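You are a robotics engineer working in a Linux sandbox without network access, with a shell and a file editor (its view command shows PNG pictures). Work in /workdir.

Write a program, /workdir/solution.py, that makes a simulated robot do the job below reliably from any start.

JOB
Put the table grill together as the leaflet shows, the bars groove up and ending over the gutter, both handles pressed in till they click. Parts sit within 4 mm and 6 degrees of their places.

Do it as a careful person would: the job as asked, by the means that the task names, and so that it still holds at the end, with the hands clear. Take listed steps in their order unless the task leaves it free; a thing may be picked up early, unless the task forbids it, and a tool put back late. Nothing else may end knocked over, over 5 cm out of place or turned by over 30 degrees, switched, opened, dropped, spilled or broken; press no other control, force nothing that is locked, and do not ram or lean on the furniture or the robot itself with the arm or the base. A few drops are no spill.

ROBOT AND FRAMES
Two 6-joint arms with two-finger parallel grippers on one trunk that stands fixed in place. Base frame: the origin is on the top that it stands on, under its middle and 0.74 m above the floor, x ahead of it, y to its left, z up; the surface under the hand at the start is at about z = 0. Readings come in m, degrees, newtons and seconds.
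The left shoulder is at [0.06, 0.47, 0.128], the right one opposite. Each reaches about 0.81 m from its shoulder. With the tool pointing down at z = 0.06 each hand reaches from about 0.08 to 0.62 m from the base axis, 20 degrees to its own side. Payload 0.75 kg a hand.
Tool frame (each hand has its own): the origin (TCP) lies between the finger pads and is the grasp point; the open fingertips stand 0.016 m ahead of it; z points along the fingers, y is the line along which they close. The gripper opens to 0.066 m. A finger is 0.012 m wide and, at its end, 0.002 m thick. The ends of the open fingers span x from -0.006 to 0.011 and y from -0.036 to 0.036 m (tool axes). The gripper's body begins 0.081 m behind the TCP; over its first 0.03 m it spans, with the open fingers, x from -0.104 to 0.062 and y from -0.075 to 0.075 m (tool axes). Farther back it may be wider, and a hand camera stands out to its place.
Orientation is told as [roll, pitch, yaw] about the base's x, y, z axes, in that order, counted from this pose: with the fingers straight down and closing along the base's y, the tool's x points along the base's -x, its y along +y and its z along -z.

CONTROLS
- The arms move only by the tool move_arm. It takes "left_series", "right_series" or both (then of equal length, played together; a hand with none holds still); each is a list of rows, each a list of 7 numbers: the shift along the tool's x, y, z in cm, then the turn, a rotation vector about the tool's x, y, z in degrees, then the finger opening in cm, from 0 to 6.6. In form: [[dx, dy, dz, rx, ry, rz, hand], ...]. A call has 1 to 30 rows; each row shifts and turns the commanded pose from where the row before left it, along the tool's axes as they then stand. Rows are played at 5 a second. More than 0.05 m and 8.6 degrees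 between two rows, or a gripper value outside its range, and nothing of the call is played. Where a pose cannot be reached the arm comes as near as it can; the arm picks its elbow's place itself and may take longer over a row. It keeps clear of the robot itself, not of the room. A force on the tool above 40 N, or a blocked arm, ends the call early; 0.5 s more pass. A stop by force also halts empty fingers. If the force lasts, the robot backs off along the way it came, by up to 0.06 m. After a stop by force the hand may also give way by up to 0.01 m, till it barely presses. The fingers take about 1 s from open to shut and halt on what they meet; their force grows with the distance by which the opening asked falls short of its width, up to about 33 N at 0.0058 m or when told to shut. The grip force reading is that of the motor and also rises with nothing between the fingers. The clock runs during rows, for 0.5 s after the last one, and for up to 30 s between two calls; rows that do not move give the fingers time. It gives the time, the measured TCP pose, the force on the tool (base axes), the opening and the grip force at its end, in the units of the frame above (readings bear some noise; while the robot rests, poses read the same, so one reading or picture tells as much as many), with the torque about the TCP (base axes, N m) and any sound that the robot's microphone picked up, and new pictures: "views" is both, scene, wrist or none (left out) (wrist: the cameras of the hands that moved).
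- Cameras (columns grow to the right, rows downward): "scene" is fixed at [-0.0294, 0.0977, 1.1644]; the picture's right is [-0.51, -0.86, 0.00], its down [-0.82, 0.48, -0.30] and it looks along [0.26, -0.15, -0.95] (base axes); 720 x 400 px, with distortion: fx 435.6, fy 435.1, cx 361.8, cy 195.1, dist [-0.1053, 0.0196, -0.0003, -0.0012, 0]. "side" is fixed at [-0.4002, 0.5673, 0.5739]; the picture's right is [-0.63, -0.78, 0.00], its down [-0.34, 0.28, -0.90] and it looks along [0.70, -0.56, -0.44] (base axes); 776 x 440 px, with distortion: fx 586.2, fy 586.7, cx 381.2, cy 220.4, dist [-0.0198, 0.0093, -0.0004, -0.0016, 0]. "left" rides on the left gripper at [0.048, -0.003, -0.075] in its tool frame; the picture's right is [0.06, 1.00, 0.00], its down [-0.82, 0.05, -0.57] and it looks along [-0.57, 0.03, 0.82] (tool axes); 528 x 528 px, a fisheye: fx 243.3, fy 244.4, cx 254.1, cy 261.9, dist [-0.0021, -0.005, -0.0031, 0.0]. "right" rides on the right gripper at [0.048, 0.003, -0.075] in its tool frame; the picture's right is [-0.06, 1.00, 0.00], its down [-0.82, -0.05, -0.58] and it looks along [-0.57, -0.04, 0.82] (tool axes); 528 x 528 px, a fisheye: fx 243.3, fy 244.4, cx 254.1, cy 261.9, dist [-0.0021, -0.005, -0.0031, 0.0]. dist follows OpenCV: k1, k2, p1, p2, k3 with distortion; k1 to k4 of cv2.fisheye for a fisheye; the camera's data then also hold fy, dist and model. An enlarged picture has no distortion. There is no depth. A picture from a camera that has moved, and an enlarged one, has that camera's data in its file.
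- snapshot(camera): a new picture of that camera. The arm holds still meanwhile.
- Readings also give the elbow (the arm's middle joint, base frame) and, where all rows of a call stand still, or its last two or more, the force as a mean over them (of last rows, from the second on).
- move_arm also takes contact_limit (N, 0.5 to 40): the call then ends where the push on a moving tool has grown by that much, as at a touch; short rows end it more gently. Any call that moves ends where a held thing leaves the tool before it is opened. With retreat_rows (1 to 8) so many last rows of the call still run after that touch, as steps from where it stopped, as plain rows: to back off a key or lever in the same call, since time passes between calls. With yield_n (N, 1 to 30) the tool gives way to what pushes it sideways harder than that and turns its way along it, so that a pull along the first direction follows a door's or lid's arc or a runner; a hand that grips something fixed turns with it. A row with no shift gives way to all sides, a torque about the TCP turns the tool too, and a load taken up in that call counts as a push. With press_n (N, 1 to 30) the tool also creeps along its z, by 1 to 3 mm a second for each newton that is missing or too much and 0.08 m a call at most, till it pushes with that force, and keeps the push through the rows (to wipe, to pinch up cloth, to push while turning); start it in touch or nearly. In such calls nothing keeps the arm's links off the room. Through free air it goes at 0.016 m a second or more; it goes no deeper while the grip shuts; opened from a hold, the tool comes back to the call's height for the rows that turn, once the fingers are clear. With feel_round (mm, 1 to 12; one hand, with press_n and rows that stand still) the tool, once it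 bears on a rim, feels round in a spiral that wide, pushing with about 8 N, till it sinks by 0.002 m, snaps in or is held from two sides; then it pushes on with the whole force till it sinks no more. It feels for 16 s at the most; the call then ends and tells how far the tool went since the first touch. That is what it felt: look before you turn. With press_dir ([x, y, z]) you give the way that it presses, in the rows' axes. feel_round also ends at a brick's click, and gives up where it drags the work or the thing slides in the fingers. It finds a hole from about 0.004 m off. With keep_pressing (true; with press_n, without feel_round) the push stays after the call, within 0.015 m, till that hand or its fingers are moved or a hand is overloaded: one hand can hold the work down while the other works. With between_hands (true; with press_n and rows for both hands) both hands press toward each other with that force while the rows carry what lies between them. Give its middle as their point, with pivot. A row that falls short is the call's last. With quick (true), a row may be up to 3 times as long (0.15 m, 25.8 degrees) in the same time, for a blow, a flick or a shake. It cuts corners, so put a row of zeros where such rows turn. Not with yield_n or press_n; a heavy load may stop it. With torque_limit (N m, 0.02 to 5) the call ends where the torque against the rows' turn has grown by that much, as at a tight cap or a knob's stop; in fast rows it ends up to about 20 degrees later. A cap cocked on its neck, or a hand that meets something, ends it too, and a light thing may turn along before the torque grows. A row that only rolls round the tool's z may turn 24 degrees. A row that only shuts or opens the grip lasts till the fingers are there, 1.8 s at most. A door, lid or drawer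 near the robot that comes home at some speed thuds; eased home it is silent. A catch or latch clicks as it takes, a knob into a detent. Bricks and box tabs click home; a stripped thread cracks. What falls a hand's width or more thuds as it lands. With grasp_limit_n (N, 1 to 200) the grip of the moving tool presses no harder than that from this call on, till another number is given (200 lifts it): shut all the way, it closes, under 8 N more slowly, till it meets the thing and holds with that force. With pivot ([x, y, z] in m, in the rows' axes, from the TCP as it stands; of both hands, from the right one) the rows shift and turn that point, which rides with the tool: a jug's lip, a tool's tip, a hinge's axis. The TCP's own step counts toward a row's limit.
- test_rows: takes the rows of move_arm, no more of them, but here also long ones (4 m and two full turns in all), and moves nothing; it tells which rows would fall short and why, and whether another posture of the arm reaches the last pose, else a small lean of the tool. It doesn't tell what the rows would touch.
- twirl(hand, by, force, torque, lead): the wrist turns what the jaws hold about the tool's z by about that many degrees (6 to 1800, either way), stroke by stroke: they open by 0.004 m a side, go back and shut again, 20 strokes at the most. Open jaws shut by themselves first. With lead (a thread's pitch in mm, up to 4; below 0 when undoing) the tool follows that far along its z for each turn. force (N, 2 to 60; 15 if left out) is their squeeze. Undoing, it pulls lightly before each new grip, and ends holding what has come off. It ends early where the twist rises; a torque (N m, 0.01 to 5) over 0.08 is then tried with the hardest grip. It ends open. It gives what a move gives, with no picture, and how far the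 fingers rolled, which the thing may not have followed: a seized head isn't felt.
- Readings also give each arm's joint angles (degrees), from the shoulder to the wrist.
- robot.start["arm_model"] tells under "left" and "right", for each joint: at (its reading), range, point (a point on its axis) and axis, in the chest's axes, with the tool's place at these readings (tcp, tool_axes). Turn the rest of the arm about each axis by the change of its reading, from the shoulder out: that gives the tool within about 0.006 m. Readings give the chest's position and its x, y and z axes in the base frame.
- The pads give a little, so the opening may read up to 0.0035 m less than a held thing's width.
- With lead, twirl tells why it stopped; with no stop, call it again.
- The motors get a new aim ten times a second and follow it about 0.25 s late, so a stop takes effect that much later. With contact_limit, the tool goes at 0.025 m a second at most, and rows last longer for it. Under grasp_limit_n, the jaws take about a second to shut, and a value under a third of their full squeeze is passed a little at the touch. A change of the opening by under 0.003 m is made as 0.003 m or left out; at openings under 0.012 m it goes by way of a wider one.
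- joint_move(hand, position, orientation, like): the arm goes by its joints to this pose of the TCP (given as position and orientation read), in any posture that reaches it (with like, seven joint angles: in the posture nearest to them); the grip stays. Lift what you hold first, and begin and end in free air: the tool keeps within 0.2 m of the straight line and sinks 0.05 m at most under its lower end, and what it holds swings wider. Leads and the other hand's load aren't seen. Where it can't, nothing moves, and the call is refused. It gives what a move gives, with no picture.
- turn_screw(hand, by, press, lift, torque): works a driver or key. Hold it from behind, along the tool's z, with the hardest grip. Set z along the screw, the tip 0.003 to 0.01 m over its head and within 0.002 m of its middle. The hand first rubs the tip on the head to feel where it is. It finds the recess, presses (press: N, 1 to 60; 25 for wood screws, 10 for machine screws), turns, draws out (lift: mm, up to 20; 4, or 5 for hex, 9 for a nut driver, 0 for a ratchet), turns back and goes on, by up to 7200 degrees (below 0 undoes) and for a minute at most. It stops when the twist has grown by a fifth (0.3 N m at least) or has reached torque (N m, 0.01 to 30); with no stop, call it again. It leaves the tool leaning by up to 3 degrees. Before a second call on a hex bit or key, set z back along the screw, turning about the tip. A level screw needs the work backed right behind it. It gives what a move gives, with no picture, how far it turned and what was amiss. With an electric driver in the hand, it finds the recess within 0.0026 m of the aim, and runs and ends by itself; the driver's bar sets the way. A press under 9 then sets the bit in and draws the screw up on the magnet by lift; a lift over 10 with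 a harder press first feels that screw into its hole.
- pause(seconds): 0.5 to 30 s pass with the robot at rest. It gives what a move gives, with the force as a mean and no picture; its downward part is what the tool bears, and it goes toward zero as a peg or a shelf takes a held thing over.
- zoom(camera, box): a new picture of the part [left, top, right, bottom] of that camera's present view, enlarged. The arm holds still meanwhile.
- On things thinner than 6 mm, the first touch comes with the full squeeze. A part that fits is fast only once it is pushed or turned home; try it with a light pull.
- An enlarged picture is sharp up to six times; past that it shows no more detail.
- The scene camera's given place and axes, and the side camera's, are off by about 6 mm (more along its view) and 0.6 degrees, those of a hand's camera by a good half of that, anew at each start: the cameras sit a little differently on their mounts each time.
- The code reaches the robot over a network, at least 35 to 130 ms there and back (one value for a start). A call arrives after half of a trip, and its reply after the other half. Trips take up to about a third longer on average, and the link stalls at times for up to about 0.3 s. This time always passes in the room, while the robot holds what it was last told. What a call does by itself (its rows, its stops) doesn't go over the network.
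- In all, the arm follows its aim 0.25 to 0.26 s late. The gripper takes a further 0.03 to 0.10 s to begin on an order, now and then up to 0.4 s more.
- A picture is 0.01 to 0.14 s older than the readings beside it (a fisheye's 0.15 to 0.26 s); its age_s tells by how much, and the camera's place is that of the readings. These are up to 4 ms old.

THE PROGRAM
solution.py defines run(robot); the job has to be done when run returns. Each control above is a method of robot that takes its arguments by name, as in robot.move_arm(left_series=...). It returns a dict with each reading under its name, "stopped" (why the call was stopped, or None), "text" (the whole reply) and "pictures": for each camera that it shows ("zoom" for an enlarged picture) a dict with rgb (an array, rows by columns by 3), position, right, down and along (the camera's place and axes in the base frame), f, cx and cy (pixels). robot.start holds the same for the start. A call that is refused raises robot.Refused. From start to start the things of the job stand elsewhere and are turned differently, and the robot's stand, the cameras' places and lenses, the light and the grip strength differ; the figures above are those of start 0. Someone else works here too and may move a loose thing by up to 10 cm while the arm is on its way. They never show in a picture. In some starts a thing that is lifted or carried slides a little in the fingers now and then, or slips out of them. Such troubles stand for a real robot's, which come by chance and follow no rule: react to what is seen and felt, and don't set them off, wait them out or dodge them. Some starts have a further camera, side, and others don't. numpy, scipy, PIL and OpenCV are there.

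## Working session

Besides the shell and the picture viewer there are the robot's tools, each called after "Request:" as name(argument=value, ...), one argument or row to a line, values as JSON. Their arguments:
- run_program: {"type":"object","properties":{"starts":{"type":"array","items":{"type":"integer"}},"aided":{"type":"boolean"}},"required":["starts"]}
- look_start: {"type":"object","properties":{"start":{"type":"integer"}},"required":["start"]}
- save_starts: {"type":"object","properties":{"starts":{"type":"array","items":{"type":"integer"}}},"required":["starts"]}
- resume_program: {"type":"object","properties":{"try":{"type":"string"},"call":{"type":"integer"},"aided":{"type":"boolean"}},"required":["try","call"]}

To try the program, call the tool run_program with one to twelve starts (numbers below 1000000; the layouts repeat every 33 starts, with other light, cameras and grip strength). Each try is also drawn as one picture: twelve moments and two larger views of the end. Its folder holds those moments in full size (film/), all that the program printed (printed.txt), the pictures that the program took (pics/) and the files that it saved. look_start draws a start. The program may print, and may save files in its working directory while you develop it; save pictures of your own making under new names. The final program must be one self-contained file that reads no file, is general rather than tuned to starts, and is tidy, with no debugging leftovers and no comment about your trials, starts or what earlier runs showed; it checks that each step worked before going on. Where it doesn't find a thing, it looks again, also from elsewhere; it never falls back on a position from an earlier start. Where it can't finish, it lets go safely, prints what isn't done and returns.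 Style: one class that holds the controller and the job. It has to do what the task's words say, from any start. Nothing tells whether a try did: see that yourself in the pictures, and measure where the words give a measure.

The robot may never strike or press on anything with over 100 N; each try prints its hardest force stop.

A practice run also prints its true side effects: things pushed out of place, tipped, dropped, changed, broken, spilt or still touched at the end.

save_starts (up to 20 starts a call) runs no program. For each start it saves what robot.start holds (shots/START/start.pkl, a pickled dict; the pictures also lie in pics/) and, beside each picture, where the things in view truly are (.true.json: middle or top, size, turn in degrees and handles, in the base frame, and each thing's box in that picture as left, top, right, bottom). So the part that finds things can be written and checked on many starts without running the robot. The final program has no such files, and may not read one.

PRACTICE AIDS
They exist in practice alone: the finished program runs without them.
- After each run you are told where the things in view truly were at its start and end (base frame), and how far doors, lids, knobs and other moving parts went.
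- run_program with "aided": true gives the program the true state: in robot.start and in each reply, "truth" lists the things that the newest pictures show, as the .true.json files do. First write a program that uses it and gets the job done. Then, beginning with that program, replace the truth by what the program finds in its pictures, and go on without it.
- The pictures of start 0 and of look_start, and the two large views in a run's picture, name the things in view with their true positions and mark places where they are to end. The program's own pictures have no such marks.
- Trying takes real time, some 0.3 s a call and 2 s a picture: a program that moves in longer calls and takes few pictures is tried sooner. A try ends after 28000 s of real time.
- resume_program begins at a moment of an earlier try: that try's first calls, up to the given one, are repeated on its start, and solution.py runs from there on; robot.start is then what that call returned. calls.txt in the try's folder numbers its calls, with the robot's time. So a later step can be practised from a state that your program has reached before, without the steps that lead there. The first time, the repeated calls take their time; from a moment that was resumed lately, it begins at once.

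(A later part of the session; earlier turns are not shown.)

```bash
cd /workdir && ls && wc -l src/*.py && ls runs | tail -30
```

```text
data
pics
runs
shots
solution.py
src
src_029
src_030
src_032
src_034
src_039
src_040
src_041
src_042
start0
tools
   360 src/a_geom.py
    81 src/b_parts.py
   174 src/c_arm.py
   381 src/d_find.py
   109 src/e_steps.py
  1135 src/f_job.py
  2240 total
040_start76
040_start77
040_start80
040_start82
040_start83
040_start85
041_start100
041_start101
041_start102
041_start104
041_start105
041_start106
041_start107
041_start108
041_start111
041_start117
041_start66
041_start70
042_start20
042_start21
042_start22
042_start23
042_start24
042_start25
042_start26
042_start27
042_start28
042_start29
042_start30
042_start31
```

```bash
cd /workdir && cat src/a_geom.py src/b_parts.py
```

```text
"""Puts the table grill together as its leaflet shows.

The scene camera finds the parts by their edges and colours. The hand cameras then measure each part on the table, in
the fingers and at its seat against the firebox, on which both arms are calibrated as the work goes on.
"""
import collections
import contextlib
import functools
import itertools
import re
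from types import SimpleNamespace as Record

import cv2
import numpy as np
from scipy.linalg import block_diag
from scipy.spatial import ConvexHull
from scipy.spatial.transform import Rotation

MM = 1e-3
DEG = np.pi / 180
UP = np.array([0.0, 0.0, 1.0])
inv = np.linalg.inv
norm = np.linalg.norm


# ---------------------------------------------------------------- poses

def turn(vector):
    """Rotation matrix of a rotation vector."""
    return cv2.Rodrigues(np.asarray(vector, float))[0]


def turn_of(matrix):
    """Rotation vector of a rotation matrix."""
    return Rotation.from_matrix(matrix).as_rotvec()


def pose(position=(0, 0, 0), axes=np.eye(3)):
    """One pose, or as many as there are positions or axes."""
    T = np.zeros(max(np.shape(position)[:-1], axes.shape[:-2]) + (4, 4))
    T[..., :3, :3], T[..., :3, 3], T[..., 3, 3] = axes, position, 1
    return T


def spin(x=0.0, y=0.0, z=0.0):
    """Pose that only turns, by a rotation vector in degrees."""
    return pose(axes=turn(np.array([x, y, z]) * DEG))


def apply(T, points):
    return points @ T[:3, :3].T + T[:3, 3]


def nudged(T, twist):
    """T shifted by twist[:3] and turned about its own origin by twist[3:], both in outer axes."""
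    return pose(T[:3, 3] + twist[:3], turn(twist[3:]) @ T[:3, :3])


def twist_between(A, B):
    """The twist with nudged(A, twist) == B."""
    return np.r_[B[:3, 3] - A[:3, 3], turn_of(B[:3, :3] @ A[:3, :3].T)]


def shifted(T, shift):
    return pose(T[:3, 3] + shift, T[:3, :3])


def level(T):
    """The upright pose on the table under T whose x points the same way."""
    return pose([T[0, 3], T[1, 3], 0], turn(UP * np.arctan2(T[1, 0], T[0, 0])))


def spread(shift_mm, turn_deg, axes=np.eye(3)):
    """Covariance of a twist from its deviations along the given axes."""
    deviations = np.r_[np.ones(3) * shift_mm * MM, np.ones(3) * turn_deg * DEG]
    B = np.kron(np.eye(2), axes)
    return B @ np.diag(deviations ** 2) @ B.T


def lever(arm):
    """Matrix that carries a twist from one point to the point `arm` away from it."""
    L = np.eye(6)
    L[:3, 3:] = np.cross(np.eye(3), arm).T
    return L


# ---------------------------------------------------------------- shapes (given in mm)

def box(x, y, z):
    return np.array(list(itertools.product(x, y, z)), float)


def prism(outline, axis, ends):
    return np.array([np.insert(np.asarray(p, float), axis, e) for p in outline for e in ends])


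def circle(centre, radius, sides=20):
    angles = np.arange(sides) * 2 * np.pi / sides
    return np.column_stack([np.cos(angles), np.sin(angles)]) * radius + centre


def tray(x, y, z, wall, floor):
    """Open box with half-lengths x and y."""
    rise = (z[0] + floor, z[1])
    return ([box((-x, x), (-y, y), (z[0], rise[0]))]
            + [box((s * x, s * (x - wall)), (wall - y, y - wall), rise) for s in (-1, 1)]
            + [box((-x, x), (s * y, s * (y - wall)), rise) for s in (-1, 1)])


def depth_inside(shape, points):
    """How deep each point lies in the shape; negative outside."""
    batches = np.array_split(points.reshape(-1, 3), points.size // 9000 + 1)
    depths = [-np.maximum.reduceat(batch @ shape.planes[:, :3].T + shape.planes[:, 3], shape.first, axis=1).min(1)
              for batch in batches]
    return np.concatenate(depths).reshape(points.shape[:-1])


def make_shape(solids, rings=(), step=10.0, rounding=0.0):
    """Union of convex solids, with its edges cut into short pieces. Rings are drawn on its upward faces."""
    planes, first, pieces = [], [], []

    def add_edge(a, b, one, other):
        count = max(1, round(norm(b - a) / (step * MM)))
        for k in range(count):
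            pieces.append([a + (b - a) * (k + 0.5) / count, (b - a) / count / 2, one, other])

    for corners in solids:
        hull = ConvexHull(corners * MM)
        first.append(sum(map(len, planes)))
        planes.append(np.unique(hull.equations.round(7), axis=0))
        for face, neighbours in enumerate(hull.neighbors):
            for k, other in enumerate(neighbours):
                normals = hull.equations[[face, other], :3]
                if face < other and normals[0] @ normals[1] < 0.9999:
                    add_edge(*hull.points[np.delete(hull.simplices[face], k)], *normals)
    shape = Record(planes=np.vstack(planes), first=np.array(first), corners=np.vstack(solids) * MM,
                   solids=[corners * MM for corners in solids], rounding=rounding * MM)
    mid, half, one, other = np.array(pieces).transpose(1, 0, 2)
    across = np.cross(half / norm(half, axis=1)[:, None], one)
    angles = (np.arange(24) + 0.5) * np.pi / 12
    around = mid + 0.2 * MM * (np.cos(angles)[:, None, None] * one + np.sin(angles)[:, None, None] * across)
    filled = (depth_inside(shape, around) > 0).sum(0)
    smooth = (one * other).sum(1) > 0.9
    real = (filled < 21) & ((filled != 12) | smooth)
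    real &= ~np.triu(norm(mid[:, None] - mid, axis=2) < 0.3 * MM, 1).any(0)
    pieces = [piece for piece, keep in zip(pieces, real) if keep]
    for centre, radius, height in rings:
        outline = np.insert(circle(centre, radius, 12 if radius > 8 else 8), 2, height, axis=1) * MM
        middle = outline.mean(0)
        for a, b in zip(outline, np.roll(outline, 1, 0)):
            bulge = radius * MM / norm((a + b) / 2 - middle)
            pieces.append([middle + ((a + b) / 2 - middle) * (1 + 2 * bulge) / 3, (b - a) / 2, UP, UP])
    shape.mid, shape.half, shape.one, shape.other = np.array(pieces).transpose(1, 0, 2)
    bend = (shape.one * shape.other).sum(1)
    shape.smooth = (bend > 0.9) & (bend < 0.9999)
    shape.low, shape.high = shape.corners.min(0), shape.corners.max(0)
    return shape


def hidden_by(shape, eye, points):
    """Which points the shape hides from the eye (all in the shape's frame)."""
    hidden = np.zeros(len(points), bool)
    rays = points - eye
    with np.errstate(divide="ignore", invalid="ignore"):
        a, b = (shape.low - eye) / rays, (shape.high - eye) / rays
        enter, leave = np.minimum(a, b).max(1), np.maximum(a, b).min(1)
        near = np.flatnonzero((enter < leave) & (enter < 1) & (leave > 0))
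        height = shape.planes[:, :3] @ eye + shape.planes[:, 3] + 0.15 * MM
        slope = rays[near] @ shape.planes[:, :3].T
        cross = -height / slope
    if len(near):
        enter = np.maximum.reduceat(np.where(slope < 0, cross, 0), shape.first, axis=1)
        leave = np.minimum.reduceat(np.where(slope >= 0, cross, 1), shape.first, axis=1)
        hidden[near] = ((enter > 0) & (enter < np.minimum(leave, 1))).any(1)
    return hidden


# ---------------------------------------------------------------- pictures

def make_view(picture):
    """A picture, slightly smoothed, with its camera's nominal pose and lens."""
    u, _, vt = np.linalg.svd(np.column_stack([picture["right"], picture["down"], picture["along"]]))
    rgb = np.asarray(picture["rgb"], np.float32)
    return Record(image=cv2.GaussianBlur(rgb + 16, (0, 0), 0.6),
                  T=pose(picture["position"], u @ vt), f=np.array([picture["f"], picture.get("fy", picture["f"])]),
                  centre=np.array([picture["cx"], picture["cy"]]), dist=picture.get("dist"),
                  fisheye=picture.get("model") == "fisheye", size=np.array(rgb.shape[1::-1]), explained=None)


def project(view, points):
    """Pixels of points given in the camera's frame."""
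    xy, z = points[..., :2], points[..., 2:]
    if view.fisheye:
        r = norm(xy, axis=-1, keepdims=True) + 1e-12
        angle = np.minimum(np.arctan2(r, z), 1.6)
        xy = xy / r * angle * np.polyval([*view.dist[::-1], 1], angle ** 2)
    else:
        xy = xy / np.maximum(z, 1e-3)
        if view.dist is not None:
            k1, k2, p1, p2, k3 = view.dist
            xy = np.clip(xy, -1.5, 1.5)
            r2 = (xy ** 2).sum(-1, keepdims=True)
            slant = np.array([p2, p1])
            xy = xy * (np.polyval([k3, k2, k1, 1], r2) + 2 * (xy @ slant)[..., None]) + slant * r2
    return xy * view.f + view.centre


def in_view(view, pixels, margin=4):
    inside = ((pixels > margin) & (pixels < view.size - 1 - margin)).all(-1)
    if view.fisheye:
        inside &= norm(pixels - view.centre, axis=-1) < view.size[0] / 2 - margin
    return inside


def sample(image, pixels):
    pixels = pixels.astype(np.float32)
    return cv2.remap(image, pixels[..., 0], pixels[..., 1], cv2.INTER_LINEAR, borderMode=cv2.BORDER_REPLICATE)


def visible_edges(view, camera, shape, T, blockers=()):
    """Indices of the shape's edge pieces that the camera sees; blockers are further (shape, pose) pairs."""
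    eye = apply(inv(T), camera[:3, 3])
    rays = eye - shape.mid
    facing = (rays * shape.one).sum(1) > 0, (rays * shape.other).sum(1) > 0
    seen = np.where(shape.smooth, facing[0] ^ facing[1], facing[0] | facing[1])
    seen &= in_view(view, project(view, apply(inv(camera) @ T, shape.mid)))
    index = np.flatnonzero(seen)
    for blocker, B in [(shape, T), *blockers]:
        into = inv(B) @ T
        ends = np.vstack([shape.mid[index] + k * shape.half[index] for k in (-0.7, 0.7)])
        hidden = hidden_by(blocker, apply(into, eye), apply(into, ends))
        index = index[~hidden.reshape(2, -1).any(0)]
    return index


def edge_motion(view, camera, mid, half, origin):
    """Where model pieces lie in the picture, and how they move across it with a twist of the model about origin."""
    into = inv(camera)
    centre = project(view, apply(into, mid))
    along = (project(view, apply(into, mid + half)) - project(view, apply(into, mid - half))) / 2
    length = norm(along, axis=1) + 1e-9
    normal = along[:, ::-1] * [1, -1] / length[:, None]
    push = np.column_stack([((project(view, apply(into, mid + e * 1e-5)) - centre) * normal).sum(1)
                            for e in np.eye(3)]) / 1e-5
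    return centre, along, normal, np.hstack([push, np.cross(mid - origin, push)]), np.minimum(length / 4, 1)


def doubled(runs):
    """Unit vectors at twice the angles of lines in a picture: the same whichever way along a line one goes."""
    angles = 2 * np.arctan2(runs[:, 1], runs[:, 0])
    return np.column_stack([np.cos(angles), np.sin(angles)])


def measure_edges(view, camera, mid, half, origin, covariance, most=5):
    """Offsets and strengths of picture edges across each model piece, as far out as the pose's covariance asks."""
    centre, along, normal, jacobian, weight = edge_motion(view, camera, mid, half, origin)
    reach = np.clip(3 * np.sqrt(((jacobian @ covariance) * jacobian).sum(1)) + 2.5, 0, 70)
    steps = np.arange(-int(reach.max()) - 3, int(reach.max()) + 4)
    line = centre[:, None] + normal[:, None] * steps[:, None]
    profile = np.mean([sample(view.image, line + k * along[:, None]) for k in np.linspace(-0.8, 0.8, 7)], axis=0)
    rise = (profile[:, 2:] - profile[:, :-2]) / 2
    slope, contrast = norm(rise, axis=2), norm(rise / profile[:, 1:-1], axis=2)[:, 1:-1]
    before, here, after = slope[:, :-2], slope[:, 1:-1], slope[:, 2:]
    offsets = steps[2:-2] + 0.5 * (after - before) / np.maximum(2 * here - before - after, 1e-6)
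    peak = (here >= before) & (here > after) & (np.abs(offsets) < reach[:, None]) & in_view(view, line[:, 2:-2], 2)
    strength = np.where(peak, contrast ** 2 / (contrast ** 2 + 0.03 ** 2), 0)
    if view.explained is not None:
        strength *= 1 - 0.7 * ((sample(view.explained, line[:, 2:-2]) * doubled(along)[:, None]).sum(-1) > 0.9)
    order = np.argsort(-np.where(peak, contrast * np.exp(-(offsets / reach[:, None]) ** 2), 0), axis=1)[:, :most]
    strength = np.take_along_axis(strength, order, 1)
    offsets = np.where(strength > 0, np.take_along_axis(offsets, order, 1), 0)
    return Record(jacobian=jacobian, offsets=offsets, strength=strength, weight=weight)


def agree(found, twists, blur):
    """For each twist and piece: how well a found edge lies under the piece, and that edge's offset."""
    miss = found.offsets - (twists @ found.jacobian.T)[..., None]
    fit = found.strength * np.exp(-0.5 * (miss / blur) ** 2)
    return fit.max(-1), (fit * found.offsets).sum(-1) / (fit.sum(-1) + 1e-12)


def solve_edges(found, mean, covariance, search, tries, rng):
    """The twist that lays most pieces on found edges, under a Gaussian prior; and its information matrix."""
    J, prior = found.jacobian, inv(covariance)
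    width = max(np.sqrt(((J @ search) * J).sum(1).mean()), 0.8)
    twists = rng.multivariate_normal(np.zeros(len(mean)), search, 8 * tries, method="cholesky")
    twists[0] = 0
    blurs = np.geomspace(np.clip(width / 3, 0.9, 6), 0.7, 9)
    for k, blur in enumerate(blurs):
        fit, target = agree(found, twists, blur)
        merit = 0.6 * fit @ found.weight - 0.5 * (((twists - mean) @ prior) * (twists - mean)).sum(1)
        keep = np.argsort(-merit)[:tries if k < 6 else 4]
        trust = 0.6 * found.weight * fit[keep] / (fit[keep] + 0.3) / blur ** 2
        information = (trust[:, None] * J.T) @ J
        twists = np.linalg.solve(information + prior, ((trust * target[keep]) @ J + prior @ mean)[..., None])[..., 0]
    return twists[0], information[0]


def seen_pieces(sight, shape, T):
    """Middles and half-lengths, in outer axes, of the shape's edge pieces that a sight takes in."""
    index = visible_edges(sight.view, sight.camera, shape, T, sight.blockers)
    mid, half, one, other = (v[index] for v in (shape.mid, shape.half, shape.one, shape.other))
    if shape.rounding:
        rays = apply(inv(T), sight.camera[:3, 3]) - mid
        outline = (((rays * one).sum(1) > 0) ^ ((rays * other).sum(1) > 0))[:, None]
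        out = np.where(outline, np.cross(rays, half), one + other)
        out *= np.sign((out * (one + other)).sum(1, keepdims=True)) / norm(out, axis=1, keepdims=True)
        mid = mid + shape.rounding * (out - one - other)
    return apply(T, mid), half @ T[:3, :3].T


def explain(sight, solids):
    """Marks the edges of known (shape, pose) pairs in a sight's picture, so that they tell little for other things."""
    marks = sight.view.explained = np.zeros((*sight.view.size[::-1], 2), np.float32)
    for shape, T in solids:
        mid, half = seen_pieces(sight, shape, T)
        a, b = (project(sight.view, apply(inv(sight.camera), mid + s * half)) for s in (-1, 1))
        for line, mark in zip(np.rint(np.stack([a, b], 1)).astype(np.int32), doubled(b - a)):
            cv2.polylines(marks, [line], False, mark.tolist(), 4)


def fit_pose(sights, shape, T, covariance, tries=48):
    """Fits the shape's pose to sights, starting from T with this covariance.

    A sight holds a view, its camera's pose, the doubt in that pose (or None) and what blocks the view. Gives the
    pose, what the pictures tell about it, and the share of the pieces that lie on edges: in all, in each sight, and
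    (as firmness) in the direction of shift where it is least.
    """
    rng, blocks = np.random.default_rng(0), [covariance]
    mixes = np.tile(np.eye(6, 6 + 6 * sum(sight.doubt is not None for sight in sights)), (len(sights), 1, 1))
    for sight, mix in zip(sights, mixes):
        if sight.doubt is not None:
            mix[:, 6 * len(blocks):6 * len(blocks) + 6] = np.eye(6)
            from_camera = lever((T - sight.camera)[:3, 3])
            blocks.append(from_camera @ sight.doubt @ from_camera.T)
    prior = search = block_diag(*blocks)
    state = np.zeros(len(prior))
    result = Record(T=T, information=np.zeros((6, 6)), support=0.0, each=np.zeros(len(sights)), count=0, firmness=0.0)
    for count in (tries, max(tries // 2, 1), 1):
        batches = []
        for number, (sight, mix) in enumerate(zip(sights, mixes)):
            apparent = nudged(T, mix @ state)
            mid, half = seen_pieces(sight, shape, apparent)
            if len(mid):
                batch = measure_edges(sight.view, sight.camera, mid, half, apparent[:3, 3], mix @ search @ mix.T)
                batch.jacobian, batch.sight = batch.jacobian @ mix, np.full(len(mid), number)
                batches.append(batch)
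        if not batches:
            return result
        found = Record(**{name: np.concatenate([getattr(b, name) for b in batches]) for name in vars(batches[0])})
        change, information = solve_edges(found, -state, prior, search, count, rng)
        state, search = state + change, inv(inv(prior) + information / 30)
        fit = agree(found, change, 0.9)[0]
        held, every = (np.bincount(found.sight, w, len(sights)) for w in (fit * found.weight, found.weight))
        push = found.jacobian[:, :2] / (norm(found.jacobian[:, :3], axis=1)[:, None] + 1e-9)
        shares = np.linalg.solve((push.T * found.weight) @ push + 0.5 * np.eye(2), (push.T * fit * found.weight) @ push)
        result = Record(T=nudged(T, state[:6]), information=information[:6, :6], count=every.sum(),
                        support=held.sum() / (every.sum() + 1e-9), each=(held + 1.5) / (every + 3),
                        firmness=np.linalg.eigvals(shares).real.min())
    return result
# ---------------------------------------------------------------- the grill's parts and their stands (mm)

NOTCHES = (-95, -57, -19, 19, 57, 95)
SIDES = (-1, 1)


def firebox_shape():
    """Its origin is on the table under the body's middle; the gutter's side is -y, the cup's end +x."""
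    solids = tray(125, 80, (28, 92), 3, 4)
    solids += [box((-101, 101), (-9.3, 9.3), (32, 36)), prism(circle((96, -104), 22, 24), 2, (18, 28.7))]
    rings = [((96, -104), 18.6, 28.7)]
    for s in SIDES:
        solids += [box((s * 125, s * 143), (-40, 40), (64, 88)),
                   box((s * 101, s * 105), (-61.5, 61.5), (32, 38)),
                   box((-105, 105), (s * 61.5, s * 65.5), (32, 38)),
                   box((s * 42, s * 58), (-80, -117), (62.6, 65.7)),
                   box((s * 42, s * 58), (-114, -117), (65.7, 73.7)),
                   box((s * 42, s * 58), (-80, -85), (65.7, 73.7))]
        for t, top, floor in ((1, 101, 83), (-1, 96, 78)):
            rings.append(((s * 134, t * 28), 3.2, 88))
            for u in SIDES:
                post = [(t * 55 + u * y, z) for y, z in ((2.5, 50), (6.5, 50), (6.5, top), (4.5, top), (2.5, top - 4))]
                solids.append(prism(post, 0, (s * 115, s * 122)))
            solids.append(box((s * 115, s * 122), (t * 52.5, t * 57.5), (floor - 6, floor)))
            hip = box((s * 100, s * 118), (t * 55, t * 73), (28,))
            solids.append(np.vstack([hip, hip + [s * 8, t * 8, -28]]))
    return make_shape(solids, rings)


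def bar_shape():
    solids = []
    for s in SIDES:
        solids += [prism([(0, 0), (s * 12, 10.4), (s * 10.5, 11.3), (0, 2)], 0, (-95, 95)),
                   prism([(s * 12, 10.4), (s * 12, 18), (s * 10.5, 18), (s * 10.5, 11.3)], 0, (-95, 95))]
    return make_shape(solids)


def comb(half_length, height, depth, ends, chamfer=0):
    """A strip with six notches."""
    low = height - depth
    solids = [prism([(a, 0), (b, 0), (b, low), (b - 12.5, height), (a + 12.5, height), (a, low)], 1, ends)
              for a, b in zip(NOTCHES, NOTCHES[1:])]
    for s in SIDES:
        outline = [(95, 0), (half_length - chamfer, 0), (half_length, chamfer), (half_length, height),
                   (107.5, height), (95, low)]
        solids.append(prism([(s * x, z) for x, z in outline], 1, ends))
    return solids


def handle_shape():
    """Its origin is the middle of the grip; the pegs point along -z."""
    solids = [np.vstack([prism(circle((0, 0), 9.2), 0, (-36.7, 36.7)), prism(circle((0, 0), 7), 0, (-40, 40))])]
    for s in SIDES:
        centre = (s * 28, 0)
        peg = np.vstack([prism(circle(centre, 3, 16), 2, (-5, -58.8)), prism(circle(centre, 1.7, 16), 2, (-62.3,))])
        solids += [peg, prism(circle(centre, 6, 16), 2, (-42.3, -38.3))]
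    return make_shape(solids, step=7)


def rail_rack_shape():
    solids = [box((-100, 100), (-40, 40), (0, 5))]
    solids += [box((s * 72, s * 88), y, (5, 15.5)) for s in SIDES for y in ((-40, -27.8), (-22.2, 22.2), (27.8, 40))]
    return make_shape(solids)


SHAPES = {
    "firebox": firebox_shape(),
    "brick": make_shape([box((-100, 100), (-25, 25), (0, 20))], rounding=1.3),
    "pan": make_shape(tray(119.5, 45.5, (0, 19), 1.8, 1.8)),
    "cup": make_shape([prism(circle((0, 0), 18, 24), 2, (0, 34))], [((0, 0), 16.5, 34)]),
    "gutter": make_shape(tray(110, 13.3, (0, 18), 1.5, 1.5)),
    "rail": make_shape(comb(121, 30, 11.15, (-2, 2), 3)),
    "bar": bar_shape(),
    "handle": handle_shape(),
    "rail rack": rail_rack_shape(),
    "bar rack": make_shape(comb(122, 21, 11.15, (-60, -50)) + comb(122, 21, 11.15, (50, 60))
                           + [box((-8, 8), (-50, 50), (0, 5))]),
    "block": make_shape([box((-45, 45), (-50, 50), (0, 24))],
                        [((s * 28, t * 33), 3.4, 24) for s in SIDES for t in SIDES]),
    "leaflet": make_shape([prism([(0, 0), (3, 0), (152, 257), (149, 257)], 1, (-215, 215))], step=20),
}
```

```bash
cd /workdir && cat src/c_arm.py src/e_steps.py
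```

```text
# ---------------------------------------------------------------- the arms

DOWN_AXES = np.diag([-1.0, 1.0, -1.0])
JOINTS = [0, 1, 3, 4, 5, 6]
ELBOW_SET_OFF = np.arctan2(0.05955, 0.3)


def about(axis, angles):
    """Rotation matrices about the x (0), y (1) or z (2) axis."""
    angles = np.asarray(angles)
    R = np.zeros(angles.shape + (3, 3))
    i, j = (axis + 1) % 3, (axis + 2) % 3
    R[..., axis, axis] = 1
    R[..., i, i] = R[..., j, j] = np.cos(angles)
    R[..., j, i] = np.sin(angles)
    R[..., i, j] = -R[..., j, i]
    return R


def read_pose(reply, hand):
    axes = Rotation.from_euler("xyz", reply[hand + "_orientation"], degrees=True).as_matrix() @ DOWN_AXES
    return pose(reply[hand + "_position"], axes)


def rows_through(poses, opening):
    """The rows that lead through tool poses; a step too long for one row is split."""
    rows = []
    for A, B in zip(poses, poses[1:]):
        twist = twist_between(A, B)
        count = int(max(norm(twist[:3]) / 0.049, norm(twist[3:]) / (8.4 * DEG))) + 1
        for k in range(count):
            axes = nudged(A, twist * k / count)[:3, :3]
            rows.append([*(twist[:3] @ axes * 100 / count), *(twist[3:] @ axes / DEG / count), 100 * opening])
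    return np.round(rows, 5).tolist()


def separation(A, B, radius):
    """How far apart poses are; a turn counts as the way of a point at this radius."""
    change = (A - B)[..., :3, :]
    return np.maximum(norm(change[..., 3], axis=-1), radius * norm(change[..., :3], axis=(-2, -1)) / np.sqrt(2))


def arm_geometry(start, hand):
    model = start["arm_model"][hand]
    points = np.array(model["point"])
    signs = np.where(np.isin(JOINTS, (0, 4, 6)), np.sign(model["axis"][0][2]), 1)
    limits = np.sort(np.array(model["range"])[JOINTS] * signs[:, None] * DEG, axis=1) + [5 * DEG, -5 * DEG]
    limits[2], limits[4, 0] = ELBOW_SET_OFF + np.array([16, 140]) * DEG, 10 * DEG
    return Record(shoulder=points[1] + start["chest position"], upper=norm(points[3] - points[1]),
                  fore=norm(points[5] - points[3]), tool=norm(model["tcp"] - points[5]), limits=limits,
                  signs=signs)


def forward(arm, q):
    """Tool poses at joint angles q, with each joint's axis and a point on it."""
    waist = about(2, q[..., 0])
    fore = waist @ about(1, q[..., 1] + q[..., 2])
    roll = fore @ about(2, q[..., 3])
    tool = roll @ about(1, q[..., 4]) @ about(2, q[..., 5])
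    elbow = arm.shoulder + arm.upper * (waist @ about(1, q[..., 1] + ELBOW_SET_OFF))[..., 2]
    wrist = elbow + arm.fore * fore[..., 2]
    T = pose(wrist + arm.tool * tool[..., 2], tool)
    shoulder = np.broadcast_to(arm.shoulder, elbow.shape)
    axes = np.stack([waist[..., 2], waist[..., 1], waist[..., 1], fore[..., 2], roll[..., 1], tool[..., 2]], -2)
    return T, axes, np.stack([shoulder, shoulder, elbow, wrist, wrist, wrist], -2)


def inverse(arm, T):
    """Joint angles, elbow up and wrist bent forward, for tool poses; and the angle left to the nearest limit."""
    wrist = T[..., :3, 3] - arm.tool * T[..., :3, 2] - arm.shoulder
    reach = norm(wrist, axis=-1)
    bend = (reach ** 2 - arm.upper ** 2 - arm.fore ** 2) / (2 * arm.upper * arm.fore)
    elbow = np.arccos(np.clip(bend, -1, 1))
    lean = np.arctan2(norm(wrist[..., :2], axis=-1), wrist[..., 2])
    lean = lean - np.arctan2(arm.fore * np.sin(elbow), arm.upper + arm.fore * np.cos(elbow))
    waist = np.arctan2(wrist[..., 1], wrist[..., 0])
    R = np.swapaxes(about(2, waist) @ about(1, lean + elbow), -1, -2) @ T[..., :3, :3]
    q = np.stack([waist, lean - ELBOW_SET_OFF, elbow + ELBOW_SET_OFF, np.arctan2(R[..., 1, 2], R[..., 0, 2]),
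                  np.arccos(np.clip(R[..., 2, 2], -1, 1)), np.arctan2(R[..., 2, 1], -R[..., 2, 0])], -1)
    slack = np.minimum(q - arm.limits[:, 0], arm.limits[:, 1] - q).min(-1)
    return q, np.minimum(slack, (norm(wrist[..., :2], axis=-1) - 0.1) * 4)


def finger_shape():
    """The finger on the tool's +y side, with its tip's inner face at y = 0."""
    def section(half_width, y, z):
        return box((-half_width, half_width), y, (z,))
    solids = [np.vstack([section(6, (0, 1.5), 16), section(22, (0, 25), -39)]), box((-20, 20), (0, 40), (-78, -39))]
    solids += [prism(circle((s * 15.5, -48), 11.5, 8), 1, (0, 25)) for s in SIDES]
    return make_shape(solids)


def finger_spheres():
    spheres = [(x, 15.5, z, 11.5) for x in (-15.5, 0, 15.5) for z in (-48, -64)]
    for u in np.linspace(0, 1, 12):
        for x in np.linspace(-1, 1, 3 if u < 0.4 else 5) * (6 + 16 * u):
            spheres += [(x, 1.5 + 23.5 * u, 16 - 55 * u, u), (x, 3 * u, 16 - 55 * u, 0)]
    return np.array(spheres) * MM


FINGER, FINGER_SPHERES = finger_shape(), finger_spheres()
PALM = make_shape([box((-32, 32), (-77, 77), (-105, -73)), box((32, 66), (-30, 30), (-105, -68)),
                   box((-115, -32), (-30, 30), (-145, -90)), box((-35, 35), (-35, 35), (-235, -105))], step=100)
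PALM_SPHERES = np.array([(x, y, -90, 19) for x in (-13, 13) for y in range(-60, 61, 20)]
                        + [(47, -14, -87, 21), (47, 14, -87, 21), (-50, 0, -115, 29), (-88, 0, -118, 33)]
                        + [(0, 0, z, 39) for z in (-130, -165, -200)]) * MM
LINK = make_shape([box((-40, 40), (-40, 40), (-40, 345))], step=400)
MAST = make_shape([prism(circle((0, 0), 57, 8), 2, (0, 80)), prism(circle((0, 0), 38, 8), 2, (80, 130)),
                   np.vstack([prism(circle((x, 0), 28, 8), 2, (z,)) for x, z in ((0, 130), (-140, 620))])], step=600)
FOOT = make_shape([prism(circle((0, 0), 100, 8), 2, (0, 80)), prism(circle((0, 0), 65, 8), 2, (80, 170))], step=600)


def carried(T, spheres):
    """Spheres (x, y, z, radius) at each of the poses T."""
    centres = spheres[:, :3] @ np.swapaxes(T[..., :3, :3], -1, -2) + T[..., None, :3, 3]
    return np.concatenate([centres, np.broadcast_to(spheres[:, 3:], centres.shape[:-1] + (1,))], -1)


def gripper_spheres(T, gap):
    """The spheres of grippers at the poses T, each with its own gap."""
    spheres = carried(T, np.vstack([FINGER_SPHERES, FINGER_SPHERES * [1, -1, 1, 1], PALM_SPHERES]))
    side = np.repeat([0.5, -0.5, 0], [len(FINGER_SPHERES), len(FINGER_SPHERES), len(PALM_SPHERES)])
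    spheres[..., :3] += (np.asarray(gap)[..., None] * side)[..., None] * T[..., None, :3, 1]
    return spheres


def shape_spheres(shape, T):
    """Points on the edges of a shape at the poses T, as spheres without size."""
    return carried(T, np.insert(shape.mid[::len(shape.mid) // 80 + 1], 3, 0, axis=1))


def height_of(spheres):
    return (spheres[..., 2] - spheres[..., 3]).min(-1)


def gripper_solids(T, gap):
    return [(FINGER, T @ spin(z=z) @ pose([0, gap / 2, 0])) for z in (0, 180)] + [(PALM, T)]


def link_solids(arm, q):
    _, axes, points = forward(arm, q)
    links = []
    for start, end in ((points[1], points[2]), (points[2], points[3])):
        along = (end - start) / norm(end - start)
        links.append((LINK, pose(start, np.column_stack([np.cross(axes[1], along), axes[1], along]))))
    return links


def forearm_spheres(arm, q):
    points = forward(arm, q)[2]
    centres = points[..., 2:3, :] + np.linspace(0, 0.85, 7)[:, None] * (points[..., 3:4, :] - points[..., 2:3, :])
    return np.concatenate([centres, np.full(centres.shape[:-1] + (1,), 0.035)], -1)


def clearances(spheres, solids, horizon=0.04):
    """The distance of each set of spheres from each of the (shape, pose) pairs, told up to a horizon."""
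    centres, radii = spheres[..., :3], spheres[..., 3]
    rooms = np.full(radii.shape[:-1] + (len(solids),), horizon)
    low, high = (f(centres.reshape(-1, 3), axis=0) + s * (horizon + 0.04) for f, s in ((np.min, -1), (np.max, 1)))
    for k, (shape, T) in enumerate(solids):
        corners = apply(T, shape.corners)
        if (corners.max(0) < low).any() or (corners.min(0) > high).any():
            continue
        local = (centres - T[:3, 3]) @ T[:3, :3]
        near = np.maximum(shape.low - local, local - shape.high).max(-1) - radii < horizon
        if near.any():
            room = np.full(radii.shape, horizon)
            room[near] = -depth_inside(shape, local[near]) - radii[near]
            rooms[..., k] = np.minimum(room.min(-1), horizon)
    return rooms


def clearance(spheres, solids, horizon=0.04):
    return clearances(spheres, solids, horizon).min(-1, initial=horizon)
# ---------------------------------------------------------------- the leaflet's steps, and ways to hold the parts

def make_step(name, kind, place, slope=0.0, cant=0.0, mouth=8.0, yaw=0.0):
    """A part's seat in the firebox. It is let go canted about its lower edge; its guides begin `mouth` higher.

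    Before that it hovers clear of the guides and, but for the cup that hangs outside, of the firebox's rim.
    """
    seat = pose(np.array(place) * MM) @ spin(x=slope) @ spin(z=yaw)
    edge = pose([0, -np.sign(cant) * SHAPES[kind].high[1], 0])
    return Record(name=name, kind=kind, seat=seat, loose=seat @ edge @ spin(x=cant) @ inv(edge), mouth=mouth * MM,
                  lead=np.sign(cant) * np.array([0, 2.5 * MM, 0]), care={"handle": 3, "bar": 2}.get(kind, 1),
                  hover=max(0 if kind == "cup" else 125 - place[2], mouth + 25) * MM)


STEPS = ([make_step(f"brick {n}", "brick", (0, s * 35.5, 32), cant=s * 9, mouth=6) for n, s in enumerate(SIDES, 1)]
         + [make_step("ember pan", "pan", (0, 0, 52), mouth=49),
            make_step("grease cup", "cup", (96, -104, 22.8), mouth=6),
            make_step("gutter", "gutter", (0, -99.5, 65.7)),
            make_step("upper rail", "rail", (0, 55, 83), mouth=18),
            make_step("lower rail", "rail", (0, -55, 78), mouth=18)]
         + [make_step(f"bar {n}", "bar", (x, -7.6, 99), slope=2.6, yaw=90) for n, x in enumerate(NOTCHES, 1)]
         + [make_step(f"handle {n}", "handle", (s * 134, 0, 130.8), mouth=20.5, yaw=90)
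            for n, s in enumerate(SIDES, 1)])

# The parts that bar the way to a part once they are in.
COVERS = {"brick": ("pan",), "pan": ("rail",), "cup": ("gutter",), "gutter": ("bar",), "rail": ("bar",)}
# Pinches across a part's length: y and z of the fingertips, the hand's roll about x, the width (mm), and a cost.
PINCHES = {
    "brick": [(0, 7, 0, 50, 0), (0, 9, 10, 50, 5), (0, 9, -10, 50, 5), (0, 12.5, 12, 50, 12), (0, 12.5, -12, 50, 12)]
             + [(s * 10, 10, -s * 90, 20, 1) for s in SIDES],
    "pan": [(s * 44.6, 5.5, 0, 1.8, 0) for s in SIDES],
    "cup": [(0, 14, 0, 36, 0), (0, 22, 0, 36, 1), (0, 20, 180, 36, 1)],
    "gutter": [(0, 5, 0, 26.6, 0), (0, 13, 180, 26.6, 0)] + [(s * 12.55, 5.5, 0, 1.5, 0.2) for s in SIDES]
              + [(-s * 4, 9, -s * 90, 18, 1) for s in SIDES],
    "rail": [(0, 9, 0, 4, 0), (0, 21, 180, 4, 0), (0, 19, 0, 4, 8)] + [(-s * 2, 15, -s * 90, 30, 0) for s in SIDES],
    "bar": [(0, 3.5, 0, 24, 0), (0, 7.5, 0, 24, 2.5), (0, 21, 180, 24, 0.5)]
           + [(-s * 7.1, 8.2, -s * 44, 21.5, 4) for s in SIDES],
    "handle": [(6 * np.sin(r * DEG), -6 * np.cos(r * DEG), r, 18.4, (r / 90) ** 2 / 2) for r in range(-135, 136, 15)],
}
# Pinches across a handle's peg: the place along it (mm), and a cost.
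PEG_PINCHES = ((-25, 4), (-52, 6))
# Places along the part (mm), and the distance from its middle that costs one point.
SLIDES = {"brick": ((0, 10, 20), 10), "pan": ((0, 25, 50), 25), "cup": ((0,), 1), "gutter": ((0, 25, 50), 35),
          "rail": ((0, 38, 76), 45), "bar": ((0, 20, 40, 60), 35), "handle": ((0, 12, 28), 20)}


@functools.cache
def symmetries(kind):
    """Changes of a part's pose that leave it looking the same."""
    turns = [spin(z=z) for z in range(0, 360, 15 if kind == "cup" else 180)]
    if kind == "brick":
        turns += [pose([0, 0, 20 * MM]) @ spin(x=180) @ T for T in turns]
    return np.array(turns)


@functools.cache
def grasps_of(kind):
    """Tool poses in the part's frame at which a hand can close on it; those that a symmetry links form a family."""
    slides, scale = SLIDES[kind]
    slides = sorted({s * x for x in slides for s in SIDES})
    tilts = range(-40, 41, 20) if kind == "handle" else range(-60, 61, 5 if kind == "cup" else 10)
    pinches = [(pose(np.array([x, y, z]) * MM) @ spin(x=roll + 180), width,
                cost + (x / scale) ** 2 * (8 if kind == "rail" and roll % 180 else 1))
               for (y, z, roll, width, cost), x in itertools.product(PINCHES[kind], slides)]
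    if kind == "handle":
        pinches += [(pose(np.array([28, 0, z]) * MM) @ spin(y=90) @ spin(x=roll) @ pose([0, 0, 5 * MM]), 6, cost)
                    for z, cost in PEG_PINCHES for roll in (60, 75, 90, 105, 120, -60, -75, -90, -105, -120)]
    rows = []
    for (T, width, cost), tilt, flip in itertools.product(pinches, tilts, (0, 180)):
        back = 6 * abs(np.sin(tilt * DEG)) + 8 * np.cos(tilt * DEG)
        T = T @ pose([0, 0, -back * MM]) @ spin(y=tilt) @ spin(z=flip) @ pose([0, 0, -8 * MM])
        rows.append((T, width * MM, cost + (tilt / 30) ** 2))
    T, width, cost = map(np.array, zip(*rows))
    part = [(SHAPES[kind], np.eye(4))]
    wide, shut = (clearance(gripper_spheres(T, gap), part, 0.005) for gap in (width + 0.01, width))
    fits = np.flatnonzero((wide > 2 * MM) & (shut > (-0.3 if kind == "handle" else -3) * MM))
    T = (symmetries(kind)[:, None] @ T[fits]).reshape(-1, 4, 4)
    _, first, number = np.unique(T.round(5).reshape(-1, 16) + 0.0, axis=0, return_index=True, return_inverse=True)
    family, source = number.reshape(-1, len(fits)).min(0)[first % len(fits)], fits[first % len(fits)]
    return Record(T=T[first], width=width[source], cost=cost[source], family=family)


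def crowding(kind, T, width, options):
    """The cost of closing a second hand at each of the grasps `options` while one holds the part at T."""
    grasps = grasps_of(kind)
    spheres = gripper_spheres(grasps.T[options], grasps.width[options] + 0.012)
    room = clearance(spheres, gripper_solids(T, width + 0.012), 0.015)
    return np.where(room > 0.006, (0.015 - room) / 0.005, np.inf)


def mismatch(kind, T, goal):
    """The distance and the angle by which a part lies off a goal, whichever way round."""
    angles = [norm(twist_between(T, G)[3:]) for G in goal @ symmetries(kind)]
    angle = np.arccos(min(T[:3, 2] @ goal[:3, 2], 1)) if kind == "cup" else min(angles)
    return norm(middle_of(kind, T) - middle_of(kind, goal)), angle


def rolled(kind, T, eye):
    """A part's pose, and its other rests about the same axis, which look much the same from a distant eye."""
    rolls = {"bar": (0, 41, -41, 90, -90), "gutter": (0, 90, -90), "rail": (0, 90, -90),
             "handle": (0, 45, -45, 66, -66, 85, -85, 108, -108)}.get(kind, ())
    mark = np.zeros(3) if kind == "handle" else middle_of(kind, np.eye(4))
    ray, poses = apply(T, mark) - eye, [T]
    for roll in rolls:
        R = level(T) @ rest_pose(kind, roll, 0)
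        R = shifted(R, eye + ray * (apply(R, mark)[2] - eye[2]) / ray[2] - apply(R, mark))
        if np.dot(mismatch(kind, R, T), (200, 5)) > 1:
            poses.append(R)
    return poses
```

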